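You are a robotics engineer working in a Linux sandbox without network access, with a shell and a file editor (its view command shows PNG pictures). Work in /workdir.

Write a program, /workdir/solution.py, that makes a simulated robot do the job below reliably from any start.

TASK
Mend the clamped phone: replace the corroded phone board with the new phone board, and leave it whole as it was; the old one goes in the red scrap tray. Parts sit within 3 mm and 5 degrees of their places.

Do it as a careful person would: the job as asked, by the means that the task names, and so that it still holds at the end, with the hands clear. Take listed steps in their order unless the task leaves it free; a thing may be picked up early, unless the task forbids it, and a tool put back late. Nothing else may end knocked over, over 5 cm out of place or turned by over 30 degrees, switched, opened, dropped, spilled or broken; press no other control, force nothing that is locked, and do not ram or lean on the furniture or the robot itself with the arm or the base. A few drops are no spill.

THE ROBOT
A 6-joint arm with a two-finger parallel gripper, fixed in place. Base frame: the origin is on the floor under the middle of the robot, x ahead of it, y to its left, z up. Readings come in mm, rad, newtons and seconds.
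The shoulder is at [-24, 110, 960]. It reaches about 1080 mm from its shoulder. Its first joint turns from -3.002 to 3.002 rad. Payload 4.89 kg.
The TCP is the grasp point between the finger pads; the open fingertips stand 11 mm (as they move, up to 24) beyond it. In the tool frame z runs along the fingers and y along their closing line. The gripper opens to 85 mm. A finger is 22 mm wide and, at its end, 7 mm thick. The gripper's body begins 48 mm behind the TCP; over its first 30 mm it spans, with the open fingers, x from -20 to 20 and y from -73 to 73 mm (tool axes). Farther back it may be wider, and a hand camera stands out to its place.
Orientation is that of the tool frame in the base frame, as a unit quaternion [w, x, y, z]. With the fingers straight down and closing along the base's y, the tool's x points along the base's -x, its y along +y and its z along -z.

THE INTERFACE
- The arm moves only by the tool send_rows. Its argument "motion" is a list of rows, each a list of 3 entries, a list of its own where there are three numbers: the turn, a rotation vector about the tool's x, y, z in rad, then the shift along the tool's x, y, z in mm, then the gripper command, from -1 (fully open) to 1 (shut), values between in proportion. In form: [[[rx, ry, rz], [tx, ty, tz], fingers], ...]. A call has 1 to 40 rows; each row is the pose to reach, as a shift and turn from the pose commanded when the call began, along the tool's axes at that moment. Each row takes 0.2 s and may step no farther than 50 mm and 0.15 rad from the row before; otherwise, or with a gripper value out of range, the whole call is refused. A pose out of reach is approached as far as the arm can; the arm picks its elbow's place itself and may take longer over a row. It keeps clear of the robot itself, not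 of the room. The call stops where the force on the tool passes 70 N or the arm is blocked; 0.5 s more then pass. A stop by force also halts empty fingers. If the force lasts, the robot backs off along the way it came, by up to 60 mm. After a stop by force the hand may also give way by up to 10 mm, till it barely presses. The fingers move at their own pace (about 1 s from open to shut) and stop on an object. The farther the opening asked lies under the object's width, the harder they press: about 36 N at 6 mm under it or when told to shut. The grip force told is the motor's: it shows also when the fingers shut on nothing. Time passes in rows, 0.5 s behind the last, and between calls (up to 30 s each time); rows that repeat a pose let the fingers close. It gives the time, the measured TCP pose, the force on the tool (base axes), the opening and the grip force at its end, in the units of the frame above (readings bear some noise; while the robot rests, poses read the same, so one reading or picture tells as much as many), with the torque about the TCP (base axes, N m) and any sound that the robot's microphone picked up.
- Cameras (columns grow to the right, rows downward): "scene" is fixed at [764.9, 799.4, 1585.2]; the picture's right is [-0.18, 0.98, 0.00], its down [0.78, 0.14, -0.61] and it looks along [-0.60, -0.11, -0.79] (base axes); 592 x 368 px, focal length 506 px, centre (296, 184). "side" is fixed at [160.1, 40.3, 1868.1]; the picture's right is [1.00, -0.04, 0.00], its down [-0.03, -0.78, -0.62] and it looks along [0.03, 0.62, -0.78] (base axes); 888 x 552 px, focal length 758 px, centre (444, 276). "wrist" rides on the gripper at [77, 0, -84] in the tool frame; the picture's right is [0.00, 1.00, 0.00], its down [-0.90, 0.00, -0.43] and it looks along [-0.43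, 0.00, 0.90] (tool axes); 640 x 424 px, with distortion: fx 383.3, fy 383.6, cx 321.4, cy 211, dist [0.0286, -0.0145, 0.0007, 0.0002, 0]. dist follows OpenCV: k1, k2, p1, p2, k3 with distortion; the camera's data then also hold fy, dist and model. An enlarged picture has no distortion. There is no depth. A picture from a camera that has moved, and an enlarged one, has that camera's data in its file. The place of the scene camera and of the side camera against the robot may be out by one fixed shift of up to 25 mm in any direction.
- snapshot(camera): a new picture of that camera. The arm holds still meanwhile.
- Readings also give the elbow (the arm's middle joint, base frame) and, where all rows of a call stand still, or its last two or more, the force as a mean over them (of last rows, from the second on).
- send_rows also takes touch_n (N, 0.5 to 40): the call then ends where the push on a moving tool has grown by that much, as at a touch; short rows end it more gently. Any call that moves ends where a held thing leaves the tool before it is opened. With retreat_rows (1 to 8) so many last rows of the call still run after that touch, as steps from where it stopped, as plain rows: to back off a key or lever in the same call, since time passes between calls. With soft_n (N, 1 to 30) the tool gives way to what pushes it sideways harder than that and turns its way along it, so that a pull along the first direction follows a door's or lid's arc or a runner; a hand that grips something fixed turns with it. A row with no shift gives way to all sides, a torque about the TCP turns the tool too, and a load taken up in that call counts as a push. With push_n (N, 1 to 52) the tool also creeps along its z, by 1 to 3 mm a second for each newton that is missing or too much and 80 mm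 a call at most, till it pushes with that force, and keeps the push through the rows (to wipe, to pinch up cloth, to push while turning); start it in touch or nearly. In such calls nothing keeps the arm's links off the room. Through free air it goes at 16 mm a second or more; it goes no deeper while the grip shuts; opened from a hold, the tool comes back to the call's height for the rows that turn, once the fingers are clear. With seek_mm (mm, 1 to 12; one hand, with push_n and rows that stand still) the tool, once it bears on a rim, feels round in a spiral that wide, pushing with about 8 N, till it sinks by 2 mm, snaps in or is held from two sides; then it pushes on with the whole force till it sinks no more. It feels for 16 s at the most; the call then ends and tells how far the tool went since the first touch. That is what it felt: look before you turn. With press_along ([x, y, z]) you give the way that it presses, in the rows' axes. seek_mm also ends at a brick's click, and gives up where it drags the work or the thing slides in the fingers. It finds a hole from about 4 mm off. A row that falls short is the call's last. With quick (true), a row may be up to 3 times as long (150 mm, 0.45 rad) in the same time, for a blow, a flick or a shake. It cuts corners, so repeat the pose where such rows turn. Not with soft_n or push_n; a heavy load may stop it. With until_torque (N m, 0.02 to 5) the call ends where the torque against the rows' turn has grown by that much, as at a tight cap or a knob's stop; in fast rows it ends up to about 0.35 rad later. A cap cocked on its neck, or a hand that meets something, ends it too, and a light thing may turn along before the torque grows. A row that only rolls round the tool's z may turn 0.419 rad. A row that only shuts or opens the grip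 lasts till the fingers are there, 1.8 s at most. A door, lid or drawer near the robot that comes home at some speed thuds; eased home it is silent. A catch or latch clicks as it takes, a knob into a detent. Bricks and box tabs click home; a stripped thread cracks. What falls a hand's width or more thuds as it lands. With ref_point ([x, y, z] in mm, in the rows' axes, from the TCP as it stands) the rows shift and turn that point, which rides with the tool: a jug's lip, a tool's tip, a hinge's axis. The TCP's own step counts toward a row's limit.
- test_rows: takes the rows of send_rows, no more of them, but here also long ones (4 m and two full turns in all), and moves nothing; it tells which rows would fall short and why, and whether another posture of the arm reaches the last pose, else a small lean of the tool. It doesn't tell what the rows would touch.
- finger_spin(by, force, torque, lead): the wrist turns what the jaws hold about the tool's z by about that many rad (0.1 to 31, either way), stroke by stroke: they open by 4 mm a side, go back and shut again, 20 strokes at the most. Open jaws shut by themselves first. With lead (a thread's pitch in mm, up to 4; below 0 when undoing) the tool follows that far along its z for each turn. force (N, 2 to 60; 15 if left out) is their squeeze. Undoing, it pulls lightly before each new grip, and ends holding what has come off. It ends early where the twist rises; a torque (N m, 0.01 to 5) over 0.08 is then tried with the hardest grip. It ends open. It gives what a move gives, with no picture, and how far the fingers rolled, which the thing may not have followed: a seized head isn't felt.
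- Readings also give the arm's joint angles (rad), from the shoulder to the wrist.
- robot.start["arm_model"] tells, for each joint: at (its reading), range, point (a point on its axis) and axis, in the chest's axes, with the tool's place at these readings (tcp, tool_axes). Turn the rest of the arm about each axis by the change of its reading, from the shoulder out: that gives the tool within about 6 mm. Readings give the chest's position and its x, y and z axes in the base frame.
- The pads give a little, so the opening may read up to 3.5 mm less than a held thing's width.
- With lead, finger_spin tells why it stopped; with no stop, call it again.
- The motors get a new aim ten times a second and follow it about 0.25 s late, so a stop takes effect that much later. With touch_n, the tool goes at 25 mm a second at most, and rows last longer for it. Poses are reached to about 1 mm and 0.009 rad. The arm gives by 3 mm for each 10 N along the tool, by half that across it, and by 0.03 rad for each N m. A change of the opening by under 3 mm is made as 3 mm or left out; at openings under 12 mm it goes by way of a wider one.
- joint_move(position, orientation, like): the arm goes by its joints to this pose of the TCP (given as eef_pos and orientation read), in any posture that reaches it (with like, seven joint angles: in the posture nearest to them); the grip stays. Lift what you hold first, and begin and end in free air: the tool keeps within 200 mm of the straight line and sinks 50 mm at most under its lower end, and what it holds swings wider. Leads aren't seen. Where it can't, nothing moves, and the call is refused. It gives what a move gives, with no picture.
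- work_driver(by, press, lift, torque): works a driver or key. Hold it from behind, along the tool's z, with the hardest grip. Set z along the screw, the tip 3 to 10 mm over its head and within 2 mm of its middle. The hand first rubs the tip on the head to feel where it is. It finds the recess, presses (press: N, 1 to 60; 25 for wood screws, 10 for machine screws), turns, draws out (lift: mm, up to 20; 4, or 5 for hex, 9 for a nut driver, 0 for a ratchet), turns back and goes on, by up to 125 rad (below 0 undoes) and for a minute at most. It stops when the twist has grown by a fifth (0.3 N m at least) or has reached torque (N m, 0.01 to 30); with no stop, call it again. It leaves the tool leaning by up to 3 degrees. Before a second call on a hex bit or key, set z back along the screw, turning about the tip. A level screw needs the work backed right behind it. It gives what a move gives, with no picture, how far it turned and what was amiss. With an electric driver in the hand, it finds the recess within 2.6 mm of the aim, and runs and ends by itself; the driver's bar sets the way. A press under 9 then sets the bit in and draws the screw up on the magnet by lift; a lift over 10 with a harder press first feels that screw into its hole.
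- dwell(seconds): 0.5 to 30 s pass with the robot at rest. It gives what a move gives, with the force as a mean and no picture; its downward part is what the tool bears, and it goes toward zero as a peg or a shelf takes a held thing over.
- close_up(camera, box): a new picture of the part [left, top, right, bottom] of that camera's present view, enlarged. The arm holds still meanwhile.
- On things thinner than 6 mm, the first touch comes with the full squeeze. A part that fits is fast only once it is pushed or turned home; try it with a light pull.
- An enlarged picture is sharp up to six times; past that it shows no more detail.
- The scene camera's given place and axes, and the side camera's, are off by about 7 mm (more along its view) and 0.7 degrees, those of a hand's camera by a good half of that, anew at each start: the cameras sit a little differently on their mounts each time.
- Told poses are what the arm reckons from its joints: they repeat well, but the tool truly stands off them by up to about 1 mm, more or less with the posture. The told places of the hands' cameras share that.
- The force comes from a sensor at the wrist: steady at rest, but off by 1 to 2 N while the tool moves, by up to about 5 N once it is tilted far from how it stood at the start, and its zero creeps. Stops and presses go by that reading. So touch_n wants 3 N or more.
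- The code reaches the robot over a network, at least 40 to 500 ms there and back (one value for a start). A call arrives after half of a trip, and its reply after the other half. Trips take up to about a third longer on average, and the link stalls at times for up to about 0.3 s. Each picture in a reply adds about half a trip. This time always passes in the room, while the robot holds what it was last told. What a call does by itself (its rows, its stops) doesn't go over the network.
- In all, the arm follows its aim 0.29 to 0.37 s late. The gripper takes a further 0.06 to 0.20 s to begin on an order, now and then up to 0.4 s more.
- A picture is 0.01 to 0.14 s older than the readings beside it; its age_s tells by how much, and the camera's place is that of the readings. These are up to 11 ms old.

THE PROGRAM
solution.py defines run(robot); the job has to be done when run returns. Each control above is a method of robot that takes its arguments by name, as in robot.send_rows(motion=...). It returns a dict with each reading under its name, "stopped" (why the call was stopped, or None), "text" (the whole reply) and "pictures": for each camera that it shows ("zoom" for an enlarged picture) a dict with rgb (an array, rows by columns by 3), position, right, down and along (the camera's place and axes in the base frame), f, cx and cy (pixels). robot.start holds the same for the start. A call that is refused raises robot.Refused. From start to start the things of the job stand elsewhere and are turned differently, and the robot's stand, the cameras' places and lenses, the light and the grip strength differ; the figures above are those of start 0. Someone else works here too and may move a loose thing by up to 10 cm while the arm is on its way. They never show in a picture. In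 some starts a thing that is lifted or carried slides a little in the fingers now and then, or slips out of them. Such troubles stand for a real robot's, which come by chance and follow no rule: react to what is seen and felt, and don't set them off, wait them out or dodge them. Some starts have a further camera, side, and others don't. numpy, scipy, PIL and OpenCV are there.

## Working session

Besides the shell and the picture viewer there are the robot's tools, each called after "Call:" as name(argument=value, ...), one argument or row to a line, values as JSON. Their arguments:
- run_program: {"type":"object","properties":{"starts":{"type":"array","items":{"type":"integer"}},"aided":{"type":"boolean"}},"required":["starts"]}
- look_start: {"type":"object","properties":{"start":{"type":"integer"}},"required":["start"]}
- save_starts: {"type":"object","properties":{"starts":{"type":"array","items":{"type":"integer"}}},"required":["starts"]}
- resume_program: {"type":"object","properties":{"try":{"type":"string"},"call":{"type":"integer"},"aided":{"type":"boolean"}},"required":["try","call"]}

Start 0 reads:
t: 0.0
eef_pos: [375.7, 409.4, 1100.1]
orientation: [0.0, 0.0, 1.0, 0.001]
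ft_force: [0.0, 0.0, 0.0]
wrist_torque: [0.0, 0.0, 0.0]
gripper_width: 85.3
grasp_force: 0.0
joint angles: [0.651, 0.023, 0.0, 1.658, 1.681, 1.571, 0.651]
elbow: [63.2, 10.9, 1385.0]
chest position: [0.1, 0.1, 960.0]
chest axes: [[1.0, 0.0, 0.0], [0.0, 1.0, 0.0], [0.0, 0.0, 1.0]]
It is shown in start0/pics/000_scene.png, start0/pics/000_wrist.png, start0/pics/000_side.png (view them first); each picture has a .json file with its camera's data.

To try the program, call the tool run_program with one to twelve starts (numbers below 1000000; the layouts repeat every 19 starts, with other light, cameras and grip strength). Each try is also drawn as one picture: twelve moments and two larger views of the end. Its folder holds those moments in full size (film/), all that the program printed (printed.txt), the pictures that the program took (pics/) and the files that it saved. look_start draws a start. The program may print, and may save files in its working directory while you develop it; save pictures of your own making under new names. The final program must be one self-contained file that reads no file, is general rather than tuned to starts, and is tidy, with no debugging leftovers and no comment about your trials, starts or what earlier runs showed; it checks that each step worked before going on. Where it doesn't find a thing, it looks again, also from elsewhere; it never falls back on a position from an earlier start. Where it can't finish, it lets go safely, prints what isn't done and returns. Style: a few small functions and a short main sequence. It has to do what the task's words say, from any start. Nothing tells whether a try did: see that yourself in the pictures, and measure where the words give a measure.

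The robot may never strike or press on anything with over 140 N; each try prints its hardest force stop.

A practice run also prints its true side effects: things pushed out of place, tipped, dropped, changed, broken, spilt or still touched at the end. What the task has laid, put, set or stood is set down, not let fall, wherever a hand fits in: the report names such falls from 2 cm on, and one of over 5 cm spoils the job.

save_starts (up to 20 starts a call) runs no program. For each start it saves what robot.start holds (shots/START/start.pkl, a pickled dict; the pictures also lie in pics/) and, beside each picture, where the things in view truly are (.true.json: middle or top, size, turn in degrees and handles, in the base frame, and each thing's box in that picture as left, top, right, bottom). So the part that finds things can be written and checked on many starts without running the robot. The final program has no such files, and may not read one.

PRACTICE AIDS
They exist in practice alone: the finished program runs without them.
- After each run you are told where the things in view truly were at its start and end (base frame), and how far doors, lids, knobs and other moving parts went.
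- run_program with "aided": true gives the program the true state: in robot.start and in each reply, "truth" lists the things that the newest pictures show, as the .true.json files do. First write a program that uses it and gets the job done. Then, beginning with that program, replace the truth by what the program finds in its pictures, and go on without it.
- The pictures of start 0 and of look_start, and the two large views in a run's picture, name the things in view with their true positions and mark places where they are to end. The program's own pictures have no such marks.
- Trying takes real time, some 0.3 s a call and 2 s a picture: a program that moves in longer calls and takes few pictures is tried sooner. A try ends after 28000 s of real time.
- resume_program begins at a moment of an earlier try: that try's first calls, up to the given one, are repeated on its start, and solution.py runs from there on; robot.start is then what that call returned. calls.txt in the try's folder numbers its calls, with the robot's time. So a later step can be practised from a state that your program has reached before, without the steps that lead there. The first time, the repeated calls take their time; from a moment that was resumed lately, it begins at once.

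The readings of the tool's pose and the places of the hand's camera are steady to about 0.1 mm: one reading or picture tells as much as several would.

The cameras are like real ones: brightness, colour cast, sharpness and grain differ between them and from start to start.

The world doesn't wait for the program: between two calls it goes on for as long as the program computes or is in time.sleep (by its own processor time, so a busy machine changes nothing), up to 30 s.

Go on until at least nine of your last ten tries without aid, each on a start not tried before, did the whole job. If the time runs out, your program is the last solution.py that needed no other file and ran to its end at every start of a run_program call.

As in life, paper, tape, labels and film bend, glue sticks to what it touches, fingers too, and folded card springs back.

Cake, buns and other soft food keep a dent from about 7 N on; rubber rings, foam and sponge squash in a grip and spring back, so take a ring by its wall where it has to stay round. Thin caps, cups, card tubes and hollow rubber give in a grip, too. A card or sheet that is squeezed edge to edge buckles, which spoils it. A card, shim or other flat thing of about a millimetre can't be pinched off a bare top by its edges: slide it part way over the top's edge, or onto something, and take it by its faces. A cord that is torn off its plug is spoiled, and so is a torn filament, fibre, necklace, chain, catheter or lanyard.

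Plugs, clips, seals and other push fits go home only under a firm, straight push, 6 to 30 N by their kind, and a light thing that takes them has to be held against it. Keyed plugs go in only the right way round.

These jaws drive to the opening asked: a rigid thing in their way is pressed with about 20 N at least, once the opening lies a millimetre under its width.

```bash
cd /workdir; ls -laR . | head -50; for f in start0/pics/*.json; do echo $f; cat $f; echo; done; nproc; python3 -c "import cv2, numpy, scipy; print(cv2.__version__, numpy.__version__, scipy.__version__)"
```

```text
.:
total 16
drwxr-xr-x  4 agent agent 4096 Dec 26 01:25 .
drwxr-xr-x 22 root  root  4096 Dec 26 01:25 ..
drwxr-xr-x  2 agent agent 4096 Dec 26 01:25 pics
drwxr-xr-x  3 agent agent 4096 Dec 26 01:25 start0

./pics:
total 8
drwxr-xr-x 2 agent agent 4096 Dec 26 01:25 .
drwxr-xr-x 4 agent agent 4096 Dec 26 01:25 ..

./start0:
total 12
drwxr-xr-x 3 agent agent 4096 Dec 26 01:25 .
drwxr-xr-x 4 agent agent 4096 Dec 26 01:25 ..
drwxr-xr-x 2 agent agent 4096 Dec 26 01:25 pics

./start0/pics:
total 1280
drwxr-xr-x 2 agent agent   4096 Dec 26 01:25 .
drwxr-xr-x 3 agent agent   4096 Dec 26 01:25 ..
-rw-r--r-- 1 agent agent    195 Jan  1  1970 000_scene.json
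-rw-r--r-- 1 agent agent 312937 Jan  1  1970 000_scene.png
-rw-r--r-- 1 agent agent    193 Jan  1  1970 000_side.json
-rw-r--r-- 1 agent agent 582001 Jan  1  1970 000_side.png
-rw-r--r-- 1 agent agent    271 Jan  1  1970 000_wrist.json
-rw-r--r-- 1 agent agent 385988 Jan  1  1970 000_wrist.png
start0/pics/000_scene.json
{"position": [764.9, 799.4, 1585.2], "right": [-0.1782, 0.984, 0.0], "down": [0.7811, 0.1415, -0.6081], "along": [-0.5984, -0.1084, -0.7938], "f": 505.5, "cx": 296.0, "cy": 184.0, "age_s": 0.068}
start0/pics/000_side.json
{"position": [160.1, 40.3, 1868.1], "right": [0.9992, -0.0411, 0.0], "down": [-0.0321, -0.782, -0.6225], "along": [0.0256, 0.6219, -0.7826], "f": 758.3, "cx": 444.0, "cy": 276.0, "age_s": 0.06}
start0/pics/000_wrist.json
{"position": [299.3, 410.3, 1183.6], "right": [-0.0004, 1.0, 0.0007], "down": [0.9026, 0.0001, 0.4304], "along": [0.4304, 0.0008, -0.9026], "f": 383.3, "cx": 321.4, "cy": 211.0, "fy": 383.6, "dist": [0.0286, -0.0145, 0.0007, 0.0002, 0], "model": "radial", "age_s": 0.032}
2
4.12.0 2.3.5 1.16.1
```

View /workdir/start0/pics/000_scene.png

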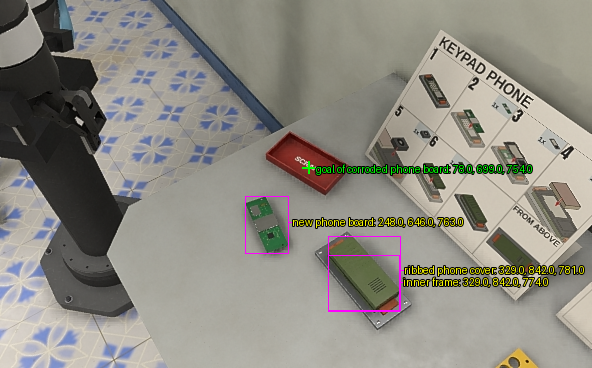

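View /workdir/start0/pics/000_wrist.png

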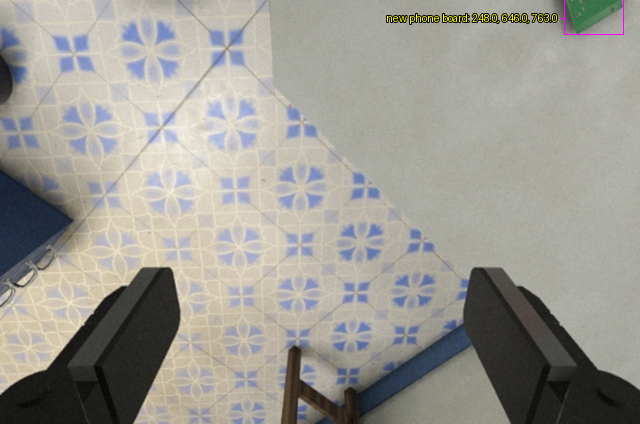

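View /workdir/start0/pics/000_side.png

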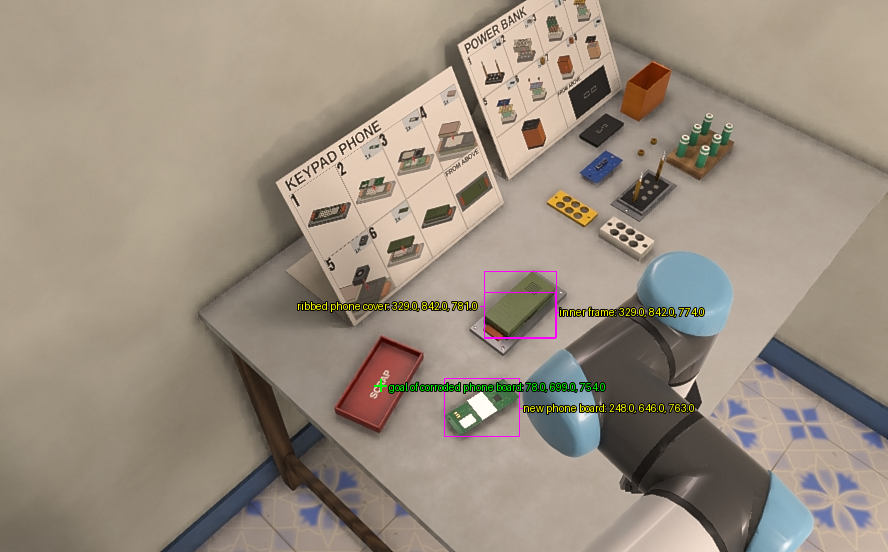

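Call:
save_starts(
  starts=[0,1,2,3,4,5,6,7,8,9,10,11,12,13,14,15,16,17,18],
)

```text
shots/0: start.pkl, pics/000_scene.true.json, pics/000_wrist.true.json, pics/000_side.true.json
shots/1: start.pkl, pics/000_scene.true.json, pics/000_wrist.true.json, pics/000_side.true.json
shots/2: start.pkl, pics/000_scene.true.json, pics/000_wrist.true.json, pics/000_side.true.json
shots/3: start.pkl, pics/000_scene.true.json, pics/000_wrist.true.json, pics/000_side.true.json
shots/4: start.pkl, pics/000_scene.true.json, pics/000_wrist.true.json, pics/000_side.true.json
shots/5: start.pkl, pics/000_scene.true.json, pics/000_wrist.true.json, pics/000_side.true.json
shots/6: start.pkl, pics/000_scene.true.json, pics/000_wrist.true.json, pics/000_side.true.json
shots/7: start.pkl, pics/000_scene.true.json, pics/000_wrist.true.json, pics/000_side.true.json
shots/8: start.pkl, pics/000_scene.true.json, pics/000_wrist.true.json, pics/000_side.true.json
shots/9: start.pkl, pics/000_scene.true.json, pics/000_wrist.true.json, pics/000_side.true.json
shots/10: start.pkl, pics/000_scene.true.json, pics/000_wrist.true.json, pics/000_side.true.json
shots/11: start.pkl, pics/000_scene.true.json, pics/000_wrist.true.json, pics/000_side.true.json
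shots/12: start.pkl, pics/000_scene.true.json, pics/000_wrist.true.json, pics/000_side.true.json
shots/13: start.pkl, pics/000_scene.true.json, pics/000_wrist.true.json, pics/000_side.true.json
shots/14: start.pkl, pics/000_scene.true.json, pics/000_wrist.true.json, pics/000_side.true.json
shots/15: start.pkl, pics/000_scene.true.json, pics/000_wrist.true.json, pics/000_side.true.json
shots/16: start.pkl, pics/000_scene.true.json, pics/000_wrist.true.json, pics/000_side.true.json
shots/17: start.pkl, pics/000_scene.true.json, pics/000_wrist.true.json, pics/000_side.true.json
shots/18: start.pkl, pics/000_scene.true.json, pics/000_wrist.true.json, pics/000_side.true.json
```

```bash
cd /workdir; ls -R shots/0; for f in shots/0/pics/*.true.json; do echo $f; cat $f; echo; done; python3 -c "
import pickle
d=pickle.load(open('shots/0/start.pkl','rb'))
for k,v in d.items():
    if k=='pictures':
        for c,p in v.items(): print(c,{a:(b.shape if a=='rgb' else b) for a,b in p.items()})
    else: print(k,repr(v))
"
```

```text
shots/0:
pics
start.pkl

shots/0/pics:
000_scene.json
000_scene.png
000_scene.true.json
000_side.json
000_side.png
000_side.true.json
000_wrist.json
000_wrist.png
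000_wrist.true.json
shots/0/pics/000_scene.true.json
{"time_s": 0.0, "things": [{"name": "new phone board", "centre": [248.0, 646.0, 763.0], "size": [124.0, 44.0, 4.0], "yaw": 33.0, "tilt": 0, "foot_top_z": [761.0, 765.0], "box": [245, 196, 288, 253]}, {"name": "inner frame", "centre": [329.0, 842.0, 774.0], "size": [135.0, 56.0, 8.0], "yaw": 45.0, "tilt": 0, "foot_top_z": [770.0, 779.0], "box": [328, 255, 399, 311]}, {"name": "ribbed phone cover", "centre": [329.0, 842.0, 781.0], "size": [135.0, 56.0, 13.0], "yaw": 45.0, "tilt": 0, "foot_top_z": [775.0, 788.0], "box": [328, 236, 400, 310]}, {"name": "red scrap tray", "top": [78.0, 699.0, 754.0], "size": [152.0, 76.0], "yaw": 62.0}]}
shots/0/pics/000_side.true.json
{"time_s": 0.0, "things": [{"name": "new phone board", "centre": [248.0, 646.0, 763.0], "size": [124.0, 44.0, 4.0], "yaw": 33.0, "tilt": 0, "foot_top_z": [761.0, 765.0], "box": [444, 378, 519, 436]}, {"name": "inner frame", "centre": [329.0, 842.0, 774.0], "size": [135.0, 56.0, 8.0], "yaw": 45.0, "tilt": 0, "foot_top_z": [770.0, 779.0], "box": [484, 292, 555, 338]}, {"name": "ribbed phone cover", "centre": [329.0, 842.0, 781.0], "size": [135.0, 56.0, 13.0], "yaw": 45.0, "tilt": 0, "foot_top_z": [775.0, 788.0], "box": [484, 271, 556, 337]}, {"name": "red scrap tray", "top": [78.0, 699.0, 754.0], "size": [152.0, 76.0], "yaw": 62.0}]}
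shots/0/pics/000_wrist.true.json
{"time_s": 0.0, "things": [{"name": "new phone board", "centre": [248.0, 646.0, 763.0], "size": [124.0, 44.0, 4.0], "yaw": 33.0, "tilt": 0, "foot_top_z": [761.0, 765.0], "box": [564, -3, 623, 34]}, {"name": "inner frame", "centre": [329.0, 842.0, 774.0], "size": [135.0, 56.0, 8.0], "yaw": 45.0, "tilt": 0, "foot_top_z": [770.0, 779.0]}, {"name": "ribbed phone cover", "centre": [329.0, 842.0, 781.0], "size": [135.0, 56.0, 13.0], "yaw": 45.0, "tilt": 0, "foot_top_z": [775.0, 788.0]}, {"name": "red scrap tray", "top": [78.0, 699.0, 754.0], "size": [152.0, 76.0], "yaw": 62.0}]}
stopped None
text 't: 0.0\neef_pos: [375.7, 409.4, 1100.1]\norientation: [0.0, 0.0, 1.0, 0.001]\nft_force: [0.0, 0.0, 0.0]\nwrist_torque: [0.0, 0.0, 0.0]\ngripper_width: 85.3\ngrasp_force: 0.0\njoint angles: [0.651, 0.023, 0.0, 1.658, 1.681, 1.571, 0.651]\nelbow: [63.2, 10.9, 1385.0]\nchest position: [0.1, 0.1, 960.0]\nchest axes: [[1.0, 0.0, 0.0], [0.0, 1.0, 0.0], [0.0, 0.0, 1.0]]'
t 0.0
eef_pos [375.7, 409.4, 1100.1]
orientation [0.0, 0.0, 1.0, 0.001]
ft_force [0.0, 0.0, 0.0]
wrist_torque [0.0, 0.0, 0.0]
gripper_width 85.3
grasp_force 0.0
joint angles [0.651, 0.023, 0.0, 1.658, 1.681, 1.571, 0.651]
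elbow [63.2, 10.9, 1385.0]
chest position [0.1, 0.1, 960.0]
chest axes [[1.0, 0.0, 0.0], [0.0, 1.0, 0.0], [0.0, 0.0, 1.0]]
scene {'position': array([ 764.9,  799.4, 1585.2]), 'right': array([-0.1782,  0.984 ,  0.    ]), 'down': array([ 0.7811,  0.1415, -0.6081]), 'along': array([-0.5984, -0.1084, -0.7938]), 'f': 505.5, 'cx': 296.0, 'cy': 184.0, 'age_s': 0.068, 'rgb': (368, 592, 3)}
wrist {'position': array([ 299.3,  410.3, 1183.6]), 'right': array([-4.e-04,  1.e+00,  7.e-04]), 'down': array([9.026e-01, 1.000e-04, 4.304e-01]), 'along': array([ 4.304e-01,  8.000e-04, -9.026e-01]), 'f': 383.3, 'cx': 321.4, 'cy': 211.0, 'fy': 383.6, 'dist': array([ 0.0286, -0.0145,  0.0007,  0.0002,  0.    ]), 'model': 'radial', 'age_s': 0.032, 'rgb': (424, 640, 3)}
side {'position': array([ 160.1,   40.3, 1868.1]), 'right': array([ 0.9992, -0.0411,  0.    ]), 'down': array([-0.0321, -0.782 , -0.6225]), 'along': array([ 0.0256,  0.6219, -0.7826]), 'f': 758.3, 'cx': 444.0, 'cy': 276.0, 'age_s': 0.06, 'rgb': (552, 888, 3)}
arm_model {'at': [0.65153, 0.02269, 0.0, 1.65754, 1.68128, 1.57027, 0.65171], 'range': [[-2.96706, 2.96706], [-1.65806, 1.95477], [0.0, 0.0], [0.03491, 2.86234], [-1.15192, 4.76475], [-2.96706, 2.96706], [-3.05433, 3.05433]], 'point': [[60.0, 0.0, 0.0], [-23.7, 109.7, 0.0], [-23.7, 109.7, 0.0], [63.4, 11.4, 424.9], [373.3, 247.7, 382.1], [296.2, 348.7, 382.1], [375.8, 409.4, 282.2]], 'axis': [[0.0, 0.0, 1.0], [-0.6064, 0.7952, 0.0], [0.0, 0.0, 0.0], [-0.6064, 0.7952, 0.0], [0.6064, -0.7952, 0.0], [-0.7952, -0.6064, -0.001], [0.0004, 0.0011, -1.0]], 'slides': [False, False, False, False, False, False, False], 'tcp': [375.9, 409.6, 140.1], 'tool_axes': [[-1.0, 0.0002, -0.0004], [0.0002, 1.0, 0.0011], [0.0004, 0.0011, -1.0]]}
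```

```bash
cd /workdir; mkdir -p view; python3 -c "
import pickle,json,numpy as np,cv2
ims=[]
for s in range(19):
    d=pickle.load(open(f'shots/{s}/start.pkl','rb'))
    print(s,d['eef_pos'],d['orientation'],d['chest position'],list(d['pictures']), d['joint angles'])
    for c,p in d['pictures'].items(): print('    ',c,p['position'],p['along'],p['f'],p['rgb'].shape)
    t=json.load(open(f'shots/{s}/pics/000_scene.true.json'))
    for th in t['things']: print('        ',{k:v for k,v in th.items()})
    im=d['pictures']['scene']['rgb'][:,:,::-1].copy()
    cv2.putText(im,str(s),(5,25),0,1,(0,0,255),2)
    ims.append(cv2.resize(im,(592,368)))
ims.append(ims[0]*0)
ims.append(ims[0]*0)
cv2.imwrite('view/scenes_a.png',np.vstack([np.hstack(ims[i:i+3]) for i in range(0,9,3)]))
cv2.imwrite('view/scenes_b.png',np.vstack([np.hstack(ims[i:i+3]) for i in range(9,21,3)]))
"
```

```text
0 [375.7, 409.4, 1100.1] [0.0, 0.0, 1.0, 0.001] [0.1, 0.1, 960.0] ['scene', 'wrist', 'side'] [0.651, 0.023, 0.0, 1.658, 1.681, 1.571, 0.651]
     scene [ 764.9  799.4 1585.2] [-0.5984 -0.1084 -0.7938] 505.5 (368, 592, 3)
     wrist [ 299.3  410.3 1183.6] [ 4.304e-01  8.000e-04 -9.026e-01] 383.3 (424, 640, 3)
     side [ 160.1   40.3 1868.1] [ 0.0256  0.6219 -0.7826] 758.3 (552, 888, 3)
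         {'name': 'new phone board', 'centre': [248.0, 646.0, 763.0], 'size': [124.0, 44.0, 4.0], 'yaw': 33.0, 'tilt': 0, 'foot_top_z': [761.0, 765.0], 'box': [245, 196, 288, 253]}
         {'name': 'inner frame', 'centre': [329.0, 842.0, 774.0], 'size': [135.0, 56.0, 8.0], 'yaw': 45.0, 'tilt': 0, 'foot_top_z': [770.0, 779.0], 'box': [328, 255, 399, 311]}
         {'name': 'ribbed phone cover', 'centre': [329.0, 842.0, 781.0], 'size': [135.0, 56.0, 13.0], 'yaw': 45.0, 'tilt': 0, 'foot_top_z': [775.0, 788.0], 'box': [328, 236, 400, 310]}
         {'name': 'red scrap tray', 'top': [78.0, 699.0, 754.0], 'size': [152.0, 76.0], 'yaw': 62.0}
1 [522.2, 254.3, 1043.4] [0.0, -0.001, 1.0, 0.0] [0.0, -0.1, 960.1] ['scene', 'wrist', 'side'] [0.246, 0.072, 0.0, 1.752, 1.826, 1.571, 0.244]
     scene [ 957.7  752.5 1552.6] [-0.7107 -0.1777 -0.6807] 487.7 (368, 592, 3)
     wrist [ 445.5  253.3 1127.4] [ 0.4307  0.0011 -0.9024] 383.3 (424, 640, 3)
     side [ 272.1 -229.9 1829.8] [ 0.025   0.7171 -0.6965] 758.3 (552, 888, 3)
         {'name': 'new phone board', 'centre': [323.0, 585.0, 763.0], 'size': [124.0, 44.0, 4.0], 'yaw': 19.0, 'tilt': 0, 'foot_top_z': [761.0, 765.0], 'box': [279, 226, 305, 274]}
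         {'name': 'inner frame', 'centre': [329.0, 771.0, 774.0], 'size': [135.0, 56.0, 8.0], 'yaw': 45.0, 'tilt': 0, 'foot_top_z': [770.0, 779.0], 'box': [349, 248, 413, 296]}
         {'name': 'ribbed phone cover', 'centre': [329.0, 771.0, 781.0], 'size': [135.0, 56.0, 13.0], 'yaw': 45.0, 'tilt': 0, 'foot_top_z': [775.0, 788.0], 'box': [349, 233, 414, 295]}
         {'name': 'red scrap tray', 'top': [76.0, 643.0, 754.0], 'size': [152.0, 76.0], 'yaw': 19.0}
2 [106.6, 537.0, 1071.2] [0.0, 0.0, 1.0, 0.0] [0.0, 0.1, 960.1] ['scene', 'wrist', 'side'] [1.234, 0.086, 0.0, 1.665, 1.751, 1.571, 1.234]
     scene [1051.2  819.  1333.3] [-0.7989 -0.304  -0.5189] 505.5 (368, 592, 3)
     wrist [  28.8  537.2 1154.9] [ 0.4303  0.0021 -0.9027] 383.3 (424, 640, 3)
     side [ 398.6 -431.  1509.8] [-0.0302  0.8702 -0.4918] 758.3 (552, 888, 3)
         {'name': 'new phone board', 'centre': [411.0, 479.0, 763.0], 'size': [124.0, 44.0, 4.0], 'yaw': 42.0, 'tilt': 0, 'foot_top_z': [761.0, 765.0], 'box': [231, 228, 274, 274]}
         {'name': 'inner frame', 'centre': [435.0, 736.0, 774.0], 'size': [135.0, 56.0, 8.0], 'yaw': 45.0, 'tilt': 0, 'foot_top_z': [770.0, 779.0], 'box': [353, 268, 428, 324]}
         {'name': 'ribbed phone cover', 'centre': [435.0, 736.0, 781.0], 'size': [135.0, 56.0, 13.0], 'yaw': 45.0, 'tilt': 0, 'foot_top_z': [775.0, 788.0], 'box': [353, 253, 429, 322]}
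         {'name': 'red scrap tray', 'top': [223.0, 679.0, 754.0], 'size': [152.0, 76.0], 'yaw': 28.0}
         {'name': 'red scrap tray', 'centre': [223.0, 679.0, 760.0], 'size': [160.0, 84.0, 20.0], 'yaw': 28.0, 'tilt': 0, 'foot_top_z': [750.0, 770.0], 'box': [353, 191, 416, 248]}
         {'name': 'phone leaflet', 'centre': [149.0, 874.0, 883.0], 'size': [420.0, 193.0, 265.0], 'yaw': 44.0, 'tilt': 0, 'foot_top_z': [750.0, 1015.0], 'box': [389, 60, 592, 304]}
         {'name': 'board rest', 'centre': [411.0, 479.0, 755.0], 'size': [104.0, 28.0, 11.0], 'yaw': 42.0, 'tilt': 0, 'foot_top_z': [750.0, 761.0]}
3 [-11.7, 643.9, 1009.8] [0.0, 0.0, 1.0, 0.0] [-0.0, 0.1, 960.1] ['scene', 'wrist', 'side'] [1.473, 0.375, 0.0, 1.464, 1.84, 1.571, 1.473]
     scene [ 947.7  557.8 1464.2] [-0.7678 -0.0127 -0.6406] 505.5 (368, 592, 3)
     wrist [ -89.1  643.9 1093.6] [ 4.297e-01  7.000e-04 -9.030e-01] 383.3 (424, 640, 3)
     side [1507.3  537.7 1963. ] [-0.7622  0.0149 -0.6472] 758.3 (552, 888, 3)
         {'name': 'new phone board', 'centre': [204.0, 607.0, 763.0], 'size': [124.0, 44.0, 4.0], 'yaw': 49.0, 'tilt': 0, 'foot_top_z': [761.0, 765.0], 'box': [298, 199, 359, 239]}
         {'name': 'inner frame', 'centre': [329.0, 771.0, 774.0], 'size': [135.0, 56.0, 8.0], 'yaw': 45.0, 'tilt': 0, 'foot_top_z': [770.0, 779.0], 'box': [382, 251, 462, 294]}
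         {'name': 'ribbed phone cover', 'centre': [329.0, 771.0, 781.0], 'size': [135.0, 56.0, 13.0], 'yaw': 45.0, 'tilt': 0, 'foot_top_z': [775.0, 788.0], 'box': [382, 231, 464, 293]}
         {'name': 'red scrap tray', 'top': [336.0, 461.0, 754.0], 'size': [152.0, 76.0], 'yaw': 65.0}
         {'name': 'phone leaflet', 'centre': [160.0, 915.0, 883.0], 'size': [420.0, 193.0, 265.0], 'yaw': 30.0, 'tilt': 0, 'foot_top_z': [750.0, 1015.0], 'box': [378, 46, 592, 299]}
4 [376.5, 210.7, 1039.8] [0.0, 0.0, 1.0, 0.0] [-0.0, -0.1, 960.0] ['scene', 'wrist', 'side'] [0.227, -0.304, 0.0, 2.089, 1.785, 1.571, 0.227]
     scene [ 856.1  751.9 1584.6] [-0.6206 -0.1666 -0.7662] 495.5 (368, 592, 3)
     wrist [ 299.7  210.  1123.8] [ 0.4297  0.0011 -0.903 ] 383.3 (424, 640, 3)
     side [ -19.9  112.3 1528.5] [ 0.4263  0.6024 -0.6748] 758.3 (552, 888, 3)
         {'name': 'new phone board', 'centre': [210.0, 625.0, 763.0], 'size': [124.0, 44.0, 4.0], 'yaw': 17.0, 'tilt': 0, 'foot_top_z': [761.0, 765.0], 'box': [303, 180, 327, 227]}
         {'name': 'inner frame', 'centre': [329.0, 842.0, 774.0], 'size': [135.0, 56.0, 8.0], 'yaw': 45.0, 'tilt': 0, 'foot_top_z': [770.0, 779.0], 'box': [378, 251, 447, 306]}
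         {'name': 'ribbed phone cover', 'centre': [329.0, 842.0, 781.0], 'size': [135.0, 56.0, 13.0], 'yaw': 45.0, 'tilt': 0, 'foot_top_z': [775.0, 788.0], 'box': [379, 235, 449, 305]}
         {'name': 'red scrap tray', 'top': [113.0, 732.0, 754.0], 'size': [152.0, 76.0], 'yaw': 25.0}
5 [-144.7, 499.2, 1039.0] [-0.001, -0.001, 1.0, -0.001] [-0.1, -0.0, 960.0] ['scene', 'wrist', 'side'] [1.709, 0.105, 0.0, 1.728, 1.831, 1.569, 1.707]
     scene [1000.6  675.2 1381.9] [-0.8457  0.0076 -0.5336] 505.5 (368, 592, 3)
     wrist [-220.7  499.4 1123.3] [ 0.4292  0.0023 -0.9032] 383.3 (424, 640, 3)
     side [  93.2 -115.9 1446. ] [ 0.2583  0.8134 -0.5213] 758.3 (552, 888, 3)
         {'name': 'new phone board', 'centre': [344.0, 621.0, 763.0], 'size': [124.0, 44.0, 4.0], 'yaw': 68.0, 'tilt': 0, 'foot_top_z': [761.0, 765.0], 'box': [222, 276, 296, 311]}
         {'name': 'inner frame', 'centre': [364.0, 807.0, 774.0], 'size': [135.0, 56.0, 8.0], 'yaw': 45.0, 'tilt': 0, 'foot_top_z': [770.0, 779.0], 'box': [326, 283, 408, 326]}
         {'name': 'ribbed phone cover', 'centre': [364.0, 807.0, 781.0], 'size': [135.0, 56.0, 13.0], 'yaw': 45.0, 'tilt': 0, 'foot_top_z': [775.0, 788.0], 'box': [326, 263, 409, 324]}
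         {'name': 'red scrap tray', 'top': [131.0, 681.0, 754.0], 'size': [152.0, 76.0], 'yaw': 33.0}
         {'name': 'red scrap tray', 'centre': [131.0, 681.0, 760.0], 'size': [160.0, 84.0, 20.0], 'yaw': 33.0, 'tilt': 0, 'foot_top_z': [750.0, 770.0], 'box': [255, 194, 331, 252]}
6 [365.0, 248.7, 1054.6] [0.0, 0.0, 1.0, 0.0] [-0.0, 0.0, 960.0] ['scene', 'wrist', 'side'] [0.337, -0.274, 0.0, 2.032, 1.756, 1.571, 0.339]
     scene [ 111.   114.9 1510.7] [ 0.2532  0.6932 -0.6748] 505.5 (368, 592, 3)
     wrist [ 287.4  249.  1138.6] [ 0.4293 -0.0016 -0.9032] 383.3 (424, 640, 3)
     side [ 876.9  793.9 1499.9] [-0.6254 -0.2342 -0.7444] 758.3 (552, 888, 3)
         {'name': 'new phone board', 'centre': [389.0, 601.0, 763.0], 'size': [124.0, 44.0, 4.0], 'yaw': 52.0, 'tilt': 0, 'foot_top_z': [761.0, 765.0], 'box': [325, 250, 364, 309]}
         {'name': 'inner frame', 'centre': [400.0, 771.0, 774.0], 'size': [135.0, 56.0, 8.0], 'yaw': 45.0, 'tilt': 0, 'foot_top_z': [770.0, 779.0], 'box': [290, 194, 341, 238]}
         {'name': 'ribbed phone cover', 'centre': [400.0, 771.0, 781.0], 'size': [135.0, 56.0, 13.0], 'yaw': 45.0, 'tilt': 0, 'foot_top_z': [775.0, 788.0], 'box': [290, 181, 342, 236]}
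         {'name': 'red scrap tray', 'top': [198.0, 738.0, 754.0], 'size': [152.0, 76.0], 'yaw': 28.0}
7 [243.5, 560.4, 1100.2] [0.0, 0.0, 1.0, 0.0] [-0.1, -0.3, 960.1] ['scene', 'wrist', 'side'] [1.025, 0.199, 0.0, 1.461, 1.658, 1.571, 1.025]
     scene [ 770.2  830.3 1412.5] [-0.7286 -0.0919 -0.6787] 505.5 (368, 592, 3)
     wrist [ 165.7  560.2 1184. ] [ 4.307e-01 -7.000e-04 -9.025e-01] 383.3 (424, 640, 3)
     side [  78.1  230.6 1441.7] [ 0.1945  0.6889 -0.6983] 758.3 (552, 888, 3)
         {'name': 'new phone board', 'centre': [112.0, 677.0, 763.0], 'size': [124.0, 44.0, 4.0], 'yaw': 20.0, 'tilt': 0, 'foot_top_z': [761.0, 765.0], 'box': [246, 184, 280, 233]}
         {'name': 'inner frame', 'centre': [258.0, 842.0, 774.0], 'size': [135.0, 56.0, 8.0], 'yaw': 45.0, 'tilt': 0, 'foot_top_z': [770.0, 779.0], 'box': [307, 258, 389, 315]}
         {'name': 'ribbed phone cover', 'centre': [258.0, 842.0, 781.0], 'size': [135.0, 56.0, 13.0], 'yaw': 45.0, 'tilt': 0, 'foot_top_z': [775.0, 788.0], 'box': [307, 237, 390, 313]}
         {'name': 'red scrap tray', 'top': [154.0, 887.0, 754.0], 'size': [152.0, 76.0], 'yaw': -131.0}
8 [344.2, 278.9, 1054.5] [-0.001, -0.001, 1.0, 0.0] [-0.1, -0.1, 960.0] ['scene', 'wrist', 'side'] [0.433, -0.262, 0.0, 2.021, 1.759, 1.571, 0.431]
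     scene [1021.4  525.1 1342.6] [-8.523e-01  3.000e-04 -5.231e-01] 505.5 (368, 592, 3)
     wrist [ 266.7  279.1 1138.2] [ 4.281e-01  9.000e-04 -9.037e-01] 383.3 (424, 640, 3)
     side [-281.7  229.9 1340.5] [ 0.7316  0.3477 -0.5863] 651.8 (552, 888, 3)
         {'name': 'new phone board', 'centre': [379.0, 473.0, 763.0], 'size': [124.0, 44.0, 4.0], 'yaw': 8.0, 'tilt': 0, 'foot_top_z': [761.0, 765.0], 'box': [249, 255, 281, 308]}
         {'name': 'inner frame', 'centre': [364.0, 666.0, 774.0], 'size': [135.0, 56.0, 8.0], 'yaw': 45.0, 'tilt': 0, 'foot_top_z': [770.0, 779.0], 'box': [336, 258, 420, 299]}
         {'name': 'ribbed phone cover', 'centre': [364.0, 666.0, 781.0], 'size': [135.0, 56.0, 13.0], 'yaw': 45.0, 'tilt': 0, 'foot_top_z': [775.0, 788.0], 'box': [336, 238, 421, 297]}
         {'name': 'red scrap tray', 'top': [126.0, 517.0, 754.0], 'size': [152.0, 76.0], 'yaw': 43.0}
         {'name': 'red scrap tray', 'centre': [126.0, 517.0, 760.0], 'size': [160.0, 84.0, 20.0], 'yaw': 43.0, 'tilt': 0, 'foot_top_z': [750.0, 770.0], 'box': [252, 172, 333, 226]}
9 [141.1, 580.5, 1054.9] [0.0, 0.001, 1.0, -0.001] [-0.0, -0.1, 960.2] ['scene', 'wrist', 'side'] [1.201, 0.206, 0.0, 1.567, 1.772, 1.571, 1.203]
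     scene [1017.4  922.4 1362.5] [-0.7246 -0.4068 -0.5564] 505.5 (368, 592, 3)
     wrist [  64.4  580.6 1138.3] [ 4.291e-01 -5.000e-04 -9.033e-01] 383.3 (424, 640, 3)
     side [ 222.8  -60.9 1363.9] [ 0.2105  0.8301 -0.5164] 758.3 (552, 888, 3)
         {'name': 'new phone board', 'centre': [437.0, 537.0, 763.0], 'size': [124.0, 44.0, 4.0], 'yaw': 52.0, 'tilt': 0, 'foot_top_z': [761.0, 765.0], 'box': [242, 233, 287, 282]}
         {'name': 'inner frame', 'centre': [435.0, 736.0, 774.0], 'size': [135.0, 56.0, 8.0], 'yaw': 45.0, 'tilt': 0, 'foot_top_z': [770.0, 779.0], 'box': [336, 266, 398, 324]}
         {'name': 'ribbed phone cover', 'centre': [435.0, 736.0, 781.0], 'size': [135.0, 56.0, 13.0], 'yaw': 45.0, 'tilt': 0, 'foot_top_z': [775.0, 788.0], 'box': [336, 254, 399, 322]}
         {'name': 'red scrap tray', 'top': [231.0, 694.0, 754.0], 'size': [152.0, 76.0], 'yaw': 65.0}
         {'name': 'red scrap tray', 'centre': [231.0, 694.0, 760.0], 'size': [160.0, 84.0, 20.0], 'yaw': 65.0, 'tilt': 0, 'foot_top_z': [750.0, 770.0], 'box': [343, 193, 430, 255]}
         {'name': 'phone leaflet', 'centre': [105.0, 844.0, 883.0], 'size': [420.0, 193.0, 265.0], 'yaw': 41.0, 'tilt': 0, 'foot_top_z': [750.0, 1015.0], 'box': [394, 55, 592, 294]}
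         {'name': 'board rest', 'centre': [437.0, 537.0, 755.0], 'size': [104.0, 28.0, 11.0], 'yaw': 52.0, 'tilt': 0, 'foot_top_z': [750.0, 761.0]}
10 [224.8, 400.7, 1018.3] [0.0, 0.0, 1.0, 0.0] [-0.1, -0.1, 960.0] ['scene', 'wrist', 'side'] [0.866, -0.145, 0.0, 2.026, 1.881, 1.571, 0.866]
     scene [  48.4  241.6 1530.7] [ 0.2727  0.5888 -0.7609] 505.5 (368, 592, 3)
     wrist [ 148.6  400.7 1102.4] [ 4.309e-01 -6.000e-04 -9.023e-01] 383.3 (424, 640, 3)
     side [ 901.   881.3 1818.9] [-0.5791 -0.1766 -0.7959] 758.3 (552, 888, 3)
         {'name': 'new phone board', 'centre': [248.0, 644.0, 763.0], 'size': [124.0, 44.0, 4.0], 'yaw': 28.0, 'tilt': 0, 'foot_top_z': [761.0, 765.0], 'box': [275, 245, 337, 307]}
         {'name': 'inner frame', 'centre': [293.0, 807.0, 774.0], 'size': [135.0, 56.0, 8.0], 'yaw': 45.0, 'tilt': 0, 'foot_top_z': [770.0, 779.0], 'box': [266, 177, 317, 228]}
         {'name': 'ribbed phone cover', 'centre': [293.0, 807.0, 781.0], 'size': [135.0, 56.0, 13.0], 'yaw': 45.0, 'tilt': 0, 'foot_top_z': [775.0, 788.0], 'box': [266, 164, 318, 226]}
         {'name': 'red scrap tray', 'top': [56.0, 705.0, 754.0], 'size': [152.0, 76.0], 'yaw': 52.0}
         {'name': 'red scrap tray', 'centre': [56.0, 705.0, 760.0], 'size': [160.0, 84.0, 20.0], 'yaw': 52.0, 'tilt': 0, 'foot_top_z': [750.0, 770.0], 'box': [148, 242, 229, 338]}
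11 [67.2, 588.1, 1068.8] [0.0, 0.0, 1.0, 0.0] [-0.2, 0.0, 960.0] ['scene', 'wrist', 'side'] [1.328, 0.204, 0.0, 1.532, 1.738, 1.571, 1.33]
     scene [ 879.2  733.9 1410.6] [-0.7638 -0.1635 -0.6244] 505.5 (368, 592, 3)
     wrist [  -9.7  587.6 1152.4] [ 4.303e-01 -9.000e-04 -9.027e-01] 383.3 (424, 640, 3)
     side [ 201.    36.5 1409.9] [ 0.1318  0.7524 -0.6453] 758.3 (552, 888, 3)
         {'name': 'new phone board', 'centre': [220.0, 504.0, 763.0], 'size': [124.0, 44.0, 4.0], 'yaw': 23.0, 'tilt': 0, 'foot_top_z': [761.0, 765.0], 'box': [242, 206, 273, 253]}
         {'name': 'inner frame', 'centre': [329.0, 701.0, 774.0], 'size': [135.0, 56.0, 8.0], 'yaw': 45.0, 'tilt': 0, 'foot_top_z': [770.0, 779.0], 'box': [314, 266, 390, 323]}
         {'name': 'ribbed phone cover', 'centre': [329.0, 701.0, 781.0], 'size': [135.0, 56.0, 13.0], 'yaw': 45.0, 'tilt': 0, 'foot_top_z': [775.0, 788.0], 'box': [314, 248, 391, 321]}
         {'name': 'red scrap tray', 'top': [131.0, 606.0, 754.0], 'size': [152.0, 76.0], 'yaw': 33.0}
         {'name': 'red scrap tray', 'centre': [131.0, 606.0, 760.0], 'size': [160.0, 84.0, 20.0], 'yaw': 33.0, 'tilt': 0, 'foot_top_z': [750.0, 770.0], 'box': [284, 176, 354, 242]}
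         {'name': 'phone leaflet', 'centre': [123.0, 909.0, 883.0], 'size': [420.0, 193.0, 265.0], 'yaw': 37.0, 'tilt': 0, 'foot_top_z': [750.0, 1015.0], 'box': [373, 55, 592, 332]}
12 [-130.0, 542.2, 1010.8] [-0.001, 0.001, 1.0, -0.001] [-0.0, 0.1, 960.0] ['scene', 'wrist', 'side'] [1.672, 0.206, 0.0, 1.684, 1.888, 1.569, 1.674]
     scene [ 819.4  773.9 1391.5] [-0.7412 -0.2658 -0.6165] 505.5 (368, 592, 3)
     wrist [-207.4  542.  1094.8] [ 0.4284 -0.0029 -0.9036] 383.3 (424, 640, 3)
     side [ 235.9  -27.9 1499.7] [-0.0472  0.7427 -0.6679] 758.3 (552, 888, 3)
         {'name': 'new phone board', 'centre': [276.0, 534.0, 763.0], 'size': [124.0, 44.0, 4.0], 'yaw': 31.0, 'tilt': 0, 'foot_top_z': [761.0, 765.0], 'box': [247, 242, 284, 299]}
         {'name': 'inner frame', 'centre': [293.0, 665.0, 774.0], 'size': [135.0, 56.0, 8.0], 'yaw': 45.0, 'tilt': 0, 'foot_top_z': [770.0, 779.0], 'box': [302, 270, 374, 331]}
         {'name': 'ribbed phone cover', 'centre': [293.0, 665.0, 781.0], 'size': [135.0, 56.0, 13.0], 'yaw': 45.0, 'tilt': 0, 'foot_top_z': [775.0, 788.0], 'box': [302, 253, 375, 329]}
         {'name': 'red scrap tray', 'top': [99.0, 555.0, 754.0], 'size': [152.0, 76.0], 'yaw': 51.0}
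         {'name': 'red scrap tray', 'centre': [99.0, 555.0, 760.0], 'size': [160.0, 84.0, 20.0], 'yaw': 51.0, 'tilt': 0, 'foot_top_z': [750.0, 770.0], 'box': [269, 178, 350, 245]}
         {'name': 'phone leaflet', 'centre': [39.0, 810.0, 883.0], 'size': [420.0, 193.0, 265.0], 'yaw': 51.0, 'tilt': 0, 'foot_top_z': [750.0, 1015.0], 'box': [339, 51, 592, 320]}
13 [-24.2, 453.3, 999.7] [0.0, 0.0, 1.0, 0.0] [0.1, -0.0, 959.9] ['scene', 'wrist', 'side'] [1.459, -0.056, 0.0, 1.998, 1.943, 1.571, 1.459]
     scene [1155.1  933.5 1587.4] [-0.7534 -0.259  -0.6044] 505.5 (368, 592, 3)
     wrist [-101.7  453.9 1083.5] [ 4.304e-01  2.000e-04 -9.026e-01] 383.3 (424, 640, 3)
     side [ 279.1   29.7 1505.6] [ 0.0475  0.7651 -0.6422] 758.3 (552, 888, 3)
         {'name': 'new phone board', 'centre': [337.0, 609.0, 763.0], 'size': [124.0, 44.0, 4.0], 'yaw': 39.0, 'tilt': 0, 'foot_top_z': [761.0, 765.0], 'box': [262, 228, 295, 267]}
         {'name': 'inner frame', 'centre': [364.0, 807.0, 774.0], 'size': [135.0, 56.0, 8.0], 'yaw': 45.0, 'tilt': 0, 'foot_top_z': [770.0, 779.0], 'box': [331, 256, 384, 297]}
         {'name': 'ribbed phone cover', 'centre': [364.0, 807.0, 781.0], 'size': [135.0, 56.0, 13.0], 'yaw': 45.0, 'tilt': 0, 'foot_top_z': [775.0, 788.0], 'box': [331, 244, 384, 295]}
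         {'name': 'red scrap tray', 'top': [185.0, 715.0, 754.0], 'size': [152.0, 76.0], 'yaw': 34.0}
         {'name': 'red scrap tray', 'centre': [185.0, 715.0, 760.0], 'size': [160.0, 84.0, 20.0], 'yaw': 34.0, 'tilt': 0, 'foot_top_z': [750.0, 770.0], 'box': [313, 194, 364, 244]}
14 [506.0, 234.0, 1081.8] [0.0, -0.001, 1.0, 0.0] [-0.1, 0.0, 960.1] ['scene', 'wrist', 'side'] [0.215, -0.005, 0.0, 1.733, 1.728, 1.571, 0.213]
     scene [1119.4  736.1 1801.4] [-0.6558 -0.1664 -0.7364] 505.5 (368, 592, 3)
     wrist [ 428.5  233.3 1165.7] [ 4.300e-01  9.000e-04 -9.028e-01] 383.3 (424, 640, 3)
     side [ 283.3   24.3 1541.5] [ 0.0538  0.7193 -0.6926] 758.3 (552, 888, 3)
         {'name': 'new phone board', 'centre': [381.0, 556.0, 763.0], 'size': [124.0, 44.0, 4.0], 'yaw': 54.0, 'tilt': 0, 'foot_top_z': [761.0, 765.0], 'box': [273, 222, 318, 262]}
         {'name': 'inner frame', 'centre': [364.0, 736.0, 774.0], 'size': [135.0, 56.0, 8.0], 'yaw': 45.0, 'tilt': 0, 'foot_top_z': [770.0, 779.0], 'box': [342, 234, 393, 274]}
         {'name': 'ribbed phone cover', 'centre': [364.0, 736.0, 781.0], 'size': [135.0, 56.0, 13.0], 'yaw': 45.0, 'tilt': 0, 'foot_top_z': [775.0, 788.0], 'box': [342, 222, 394, 273]}
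         {'name': 'red scrap tray', 'top': [129.0, 599.0, 754.0], 'size': [152.0, 76.0], 'yaw': 48.0}
15 [-147.5, 432.3, 1043.0] [0.0, 0.0, 1.0, 0.0] [-0.0, 0.1, 960.0] ['scene', 'wrist', 'side'] [1.735, -0.044, 0.0, 1.871, 1.827, 1.571, 1.735]
     scene [ 859.3  387.9 1571.8] [-0.6397  0.2452 -0.7285] 471.8 (368, 592, 3)
     wrist [-223.9  432.9 1127. ] [ 4.303e-01 -5.000e-04 -9.026e-01] 383.3 (424, 640, 3)
     side [1357.7  303.4 2125.5] [-0.6588  0.1937 -0.727 ] 758.3 (552, 888, 3)
         {'name': 'new phone board', 'centre': [218.0, 639.0, 763.0], 'size': [124.0, 44.0, 4.0], 'yaw': 37.0, 'tilt': 0, 'foot_top_z': [761.0, 765.0], 'box': [277, 191, 333, 227]}
         {'name': 'inner frame', 'centre': [364.0, 736.0, 774.0], 'size': [135.0, 56.0, 8.0], 'yaw': 45.0, 'tilt': 0, 'foot_top_z': [770.0, 779.0], 'box': [338, 241, 408, 266]}
         {'name': 'ribbed phone cover', 'centre': [364.0, 736.0, 781.0], 'size': [135.0, 56.0, 13.0], 'yaw': 45.0, 'tilt': 0, 'foot_top_z': [775.0, 788.0], 'box': [338, 219, 409, 264]}
         {'name': 'red scrap tray', 'top': [399.0, 514.0, 754.0], 'size': [152.0, 76.0], 'yaw': -153.0}
16 [-119.5, 593.2, 1079.1] [0.0, -0.001, 1.0, 0.001] [-0.2, 0.1, 960.1] ['scene', 'wrist', 'side'] [1.646, 0.276, 0.0, 1.417, 1.695, 1.571, 1.644]
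     scene [ 270.3  -79.2 1525.6] [-2.000e-04  7.938e-01 -6.081e-01] 505.5 (368, 592, 3)
     wrist [-195.5  593.4 1162.7] [ 0.4319  0.0034 -0.9019] 383.3 (424, 640, 3)
     side [1290.6  876.4 1750.4] [-0.7588 -0.162  -0.6309] 758.3 (552, 888, 3)
         {'name': 'new phone board', 'centre': [449.0, 605.0, 763.0], 'size': [124.0, 44.0, 4.0], 'yaw': 41.0, 'tilt': 0, 'foot_top_z': [761.0, 765.0], 'box': [363, 262, 421, 306]}
         {'name': 'inner frame', 'centre': [470.0, 772.0, 774.0], 'size': [135.0, 56.0, 8.0], 'yaw': 45.0, 'tilt': 0, 'foot_top_z': [770.0, 779.0], 'box': [362, 214, 419, 245]}
         {'name': 'ribbed phone cover', 'centre': [470.0, 772.0, 781.0], 'size': [135.0, 56.0, 13.0], 'yaw': 45.0, 'tilt': 0, 'foot_top_z': [775.0, 788.0], 'box': [362, 199, 419, 243]}
         {'name': 'red scrap tray', 'top': [242.0, 699.0, 754.0], 'size': [152.0, 76.0], 'yaw': -118.0}
17 [220.0, 586.6, 1083.6] [-0.001, 0.001, 1.0, -0.001] [-0.2, 0.1, 960.0] ['scene', 'wrist', 'side'] [1.082, 0.246, 0.0, 1.442, 1.688, 1.571, 1.084]
     scene [ 703.1  917.3 1498.9] [-0.5782 -0.3274 -0.7473] 505.5 (368, 592, 3)
     wrist [ 143.7  585.8 1167.1] [ 0.4291  0.     -0.9033] 383.3 (424, 640, 3)
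     side [-171.8  357.6 1503.9] [ 0.5291  0.3208 -0.7856] 693.8 (552, 888, 3)
         {'name': 'new phone board', 'centre': [206.0, 576.0, 763.0], 'size': [124.0, 44.0, 4.0], 'yaw': 71.0, 'tilt': 0, 'foot_top_z': [761.0, 765.0], 'box': [244, 184, 304, 235]}
         {'name': 'inner frame', 'centre': [293.0, 736.0, 774.0], 'size': [135.0, 56.0, 8.0], 'yaw': 45.0, 'tilt': 0, 'foot_top_z': [770.0, 779.0], 'box': [300, 250, 356, 319]}
         {'name': 'ribbed phone cover', 'centre': [293.0, 736.0, 781.0], 'size': [135.0, 56.0, 13.0], 'yaw': 45.0, 'tilt': 0, 'foot_top_z': [775.0, 788.0], 'box': [300, 237, 357, 317]}
         {'name': 'red scrap tray', 'top': [74.0, 637.0, 754.0], 'size': [152.0, 76.0], 'yaw': 43.0}
         {'name': 'red scrap tray', 'centre': [74.0, 637.0, 760.0], 'size': [160.0, 84.0, 20.0], 'yaw': 43.0, 'tilt': 0, 'foot_top_z': [750.0, 770.0], 'box': [304, 143, 367, 214]}
         {'name': 'phone leaflet', 'centre': [64.0, 929.0, 883.0], 'size': [420.0, 193.0, 265.0], 'yaw': 43.0, 'tilt': 0, 'foot_top_z': [750.0, 1015.0], 'box': [389, 43, 592, 357]}
18 [320.9, 327.2, 1000.2] [-0.001, 0.0, 1.0, 0.0] [0.1, -0.0, 960.2] ['scene', 'wrist', 'side'] [0.572, -0.166, 0.0, 2.094, 1.927, 1.571, 0.572]
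     scene [1153.4  -78.9 1307.1] [-0.7389  0.4554 -0.4967] 505.5 (368, 592, 3)
     wrist [ 244.1  328.1 1084. ] [ 4.289e-01 -6.000e-04 -9.034e-01] 383.3 (424, 640, 3)
     side [ -61.8  627.7 1305.2] [ 0.7432 -0.3786 -0.5517] 645.1 (552, 888, 3)
         {'name': 'new phone board', 'centre': [486.0, 233.0, 763.0], 'size': [124.0, 44.0, 4.0], 'yaw': -10.0, 'tilt': 0, 'foot_top_z': [761.0, 765.0], 'box': [227, 230, 272, 276]}
         {'name': 'inner frame', 'centre': [678.0, 363.0, 774.0], 'size': [135.0, 56.0, 8.0], 'yaw': 0.0, 'tilt': 0, 'foot_top_z': [770.0, 779.0], 'box': [337, 266, 419, 317]}
         {'name': 'ribbed phone cover', 'centre': [678.0, 363.0, 781.0], 'size': [135.0, 56.0, 13.0], 'yaw': 0.0, 'tilt': 0, 'foot_top_z': [775.0, 788.0], 'box': [337, 249, 420, 315]}
         {'name': 'red scrap tray', 'top': [423.0, 452.0, 754.0], 'size': [152.0, 76.0], 'yaw': 14.0}
         {'name': 'red scrap tray', 'centre': [423.0, 452.0, 760.0], 'size': [160.0, 84.0, 20.0], 'yaw': 14.0, 'tilt': 0, 'foot_top_z': [750.0, 770.0], 'box': [288, 178, 374, 230]}
         {'name': 'phone leaflet', 'centre': [588.0, 653.0, 883.0], 'size': [420.0, 193.0, 265.0], 'yaw': 4.0, 'tilt': 0, 'foot_top_z': [750.0, 1015.0], 'box': [354, 57, 592, 294]}
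```

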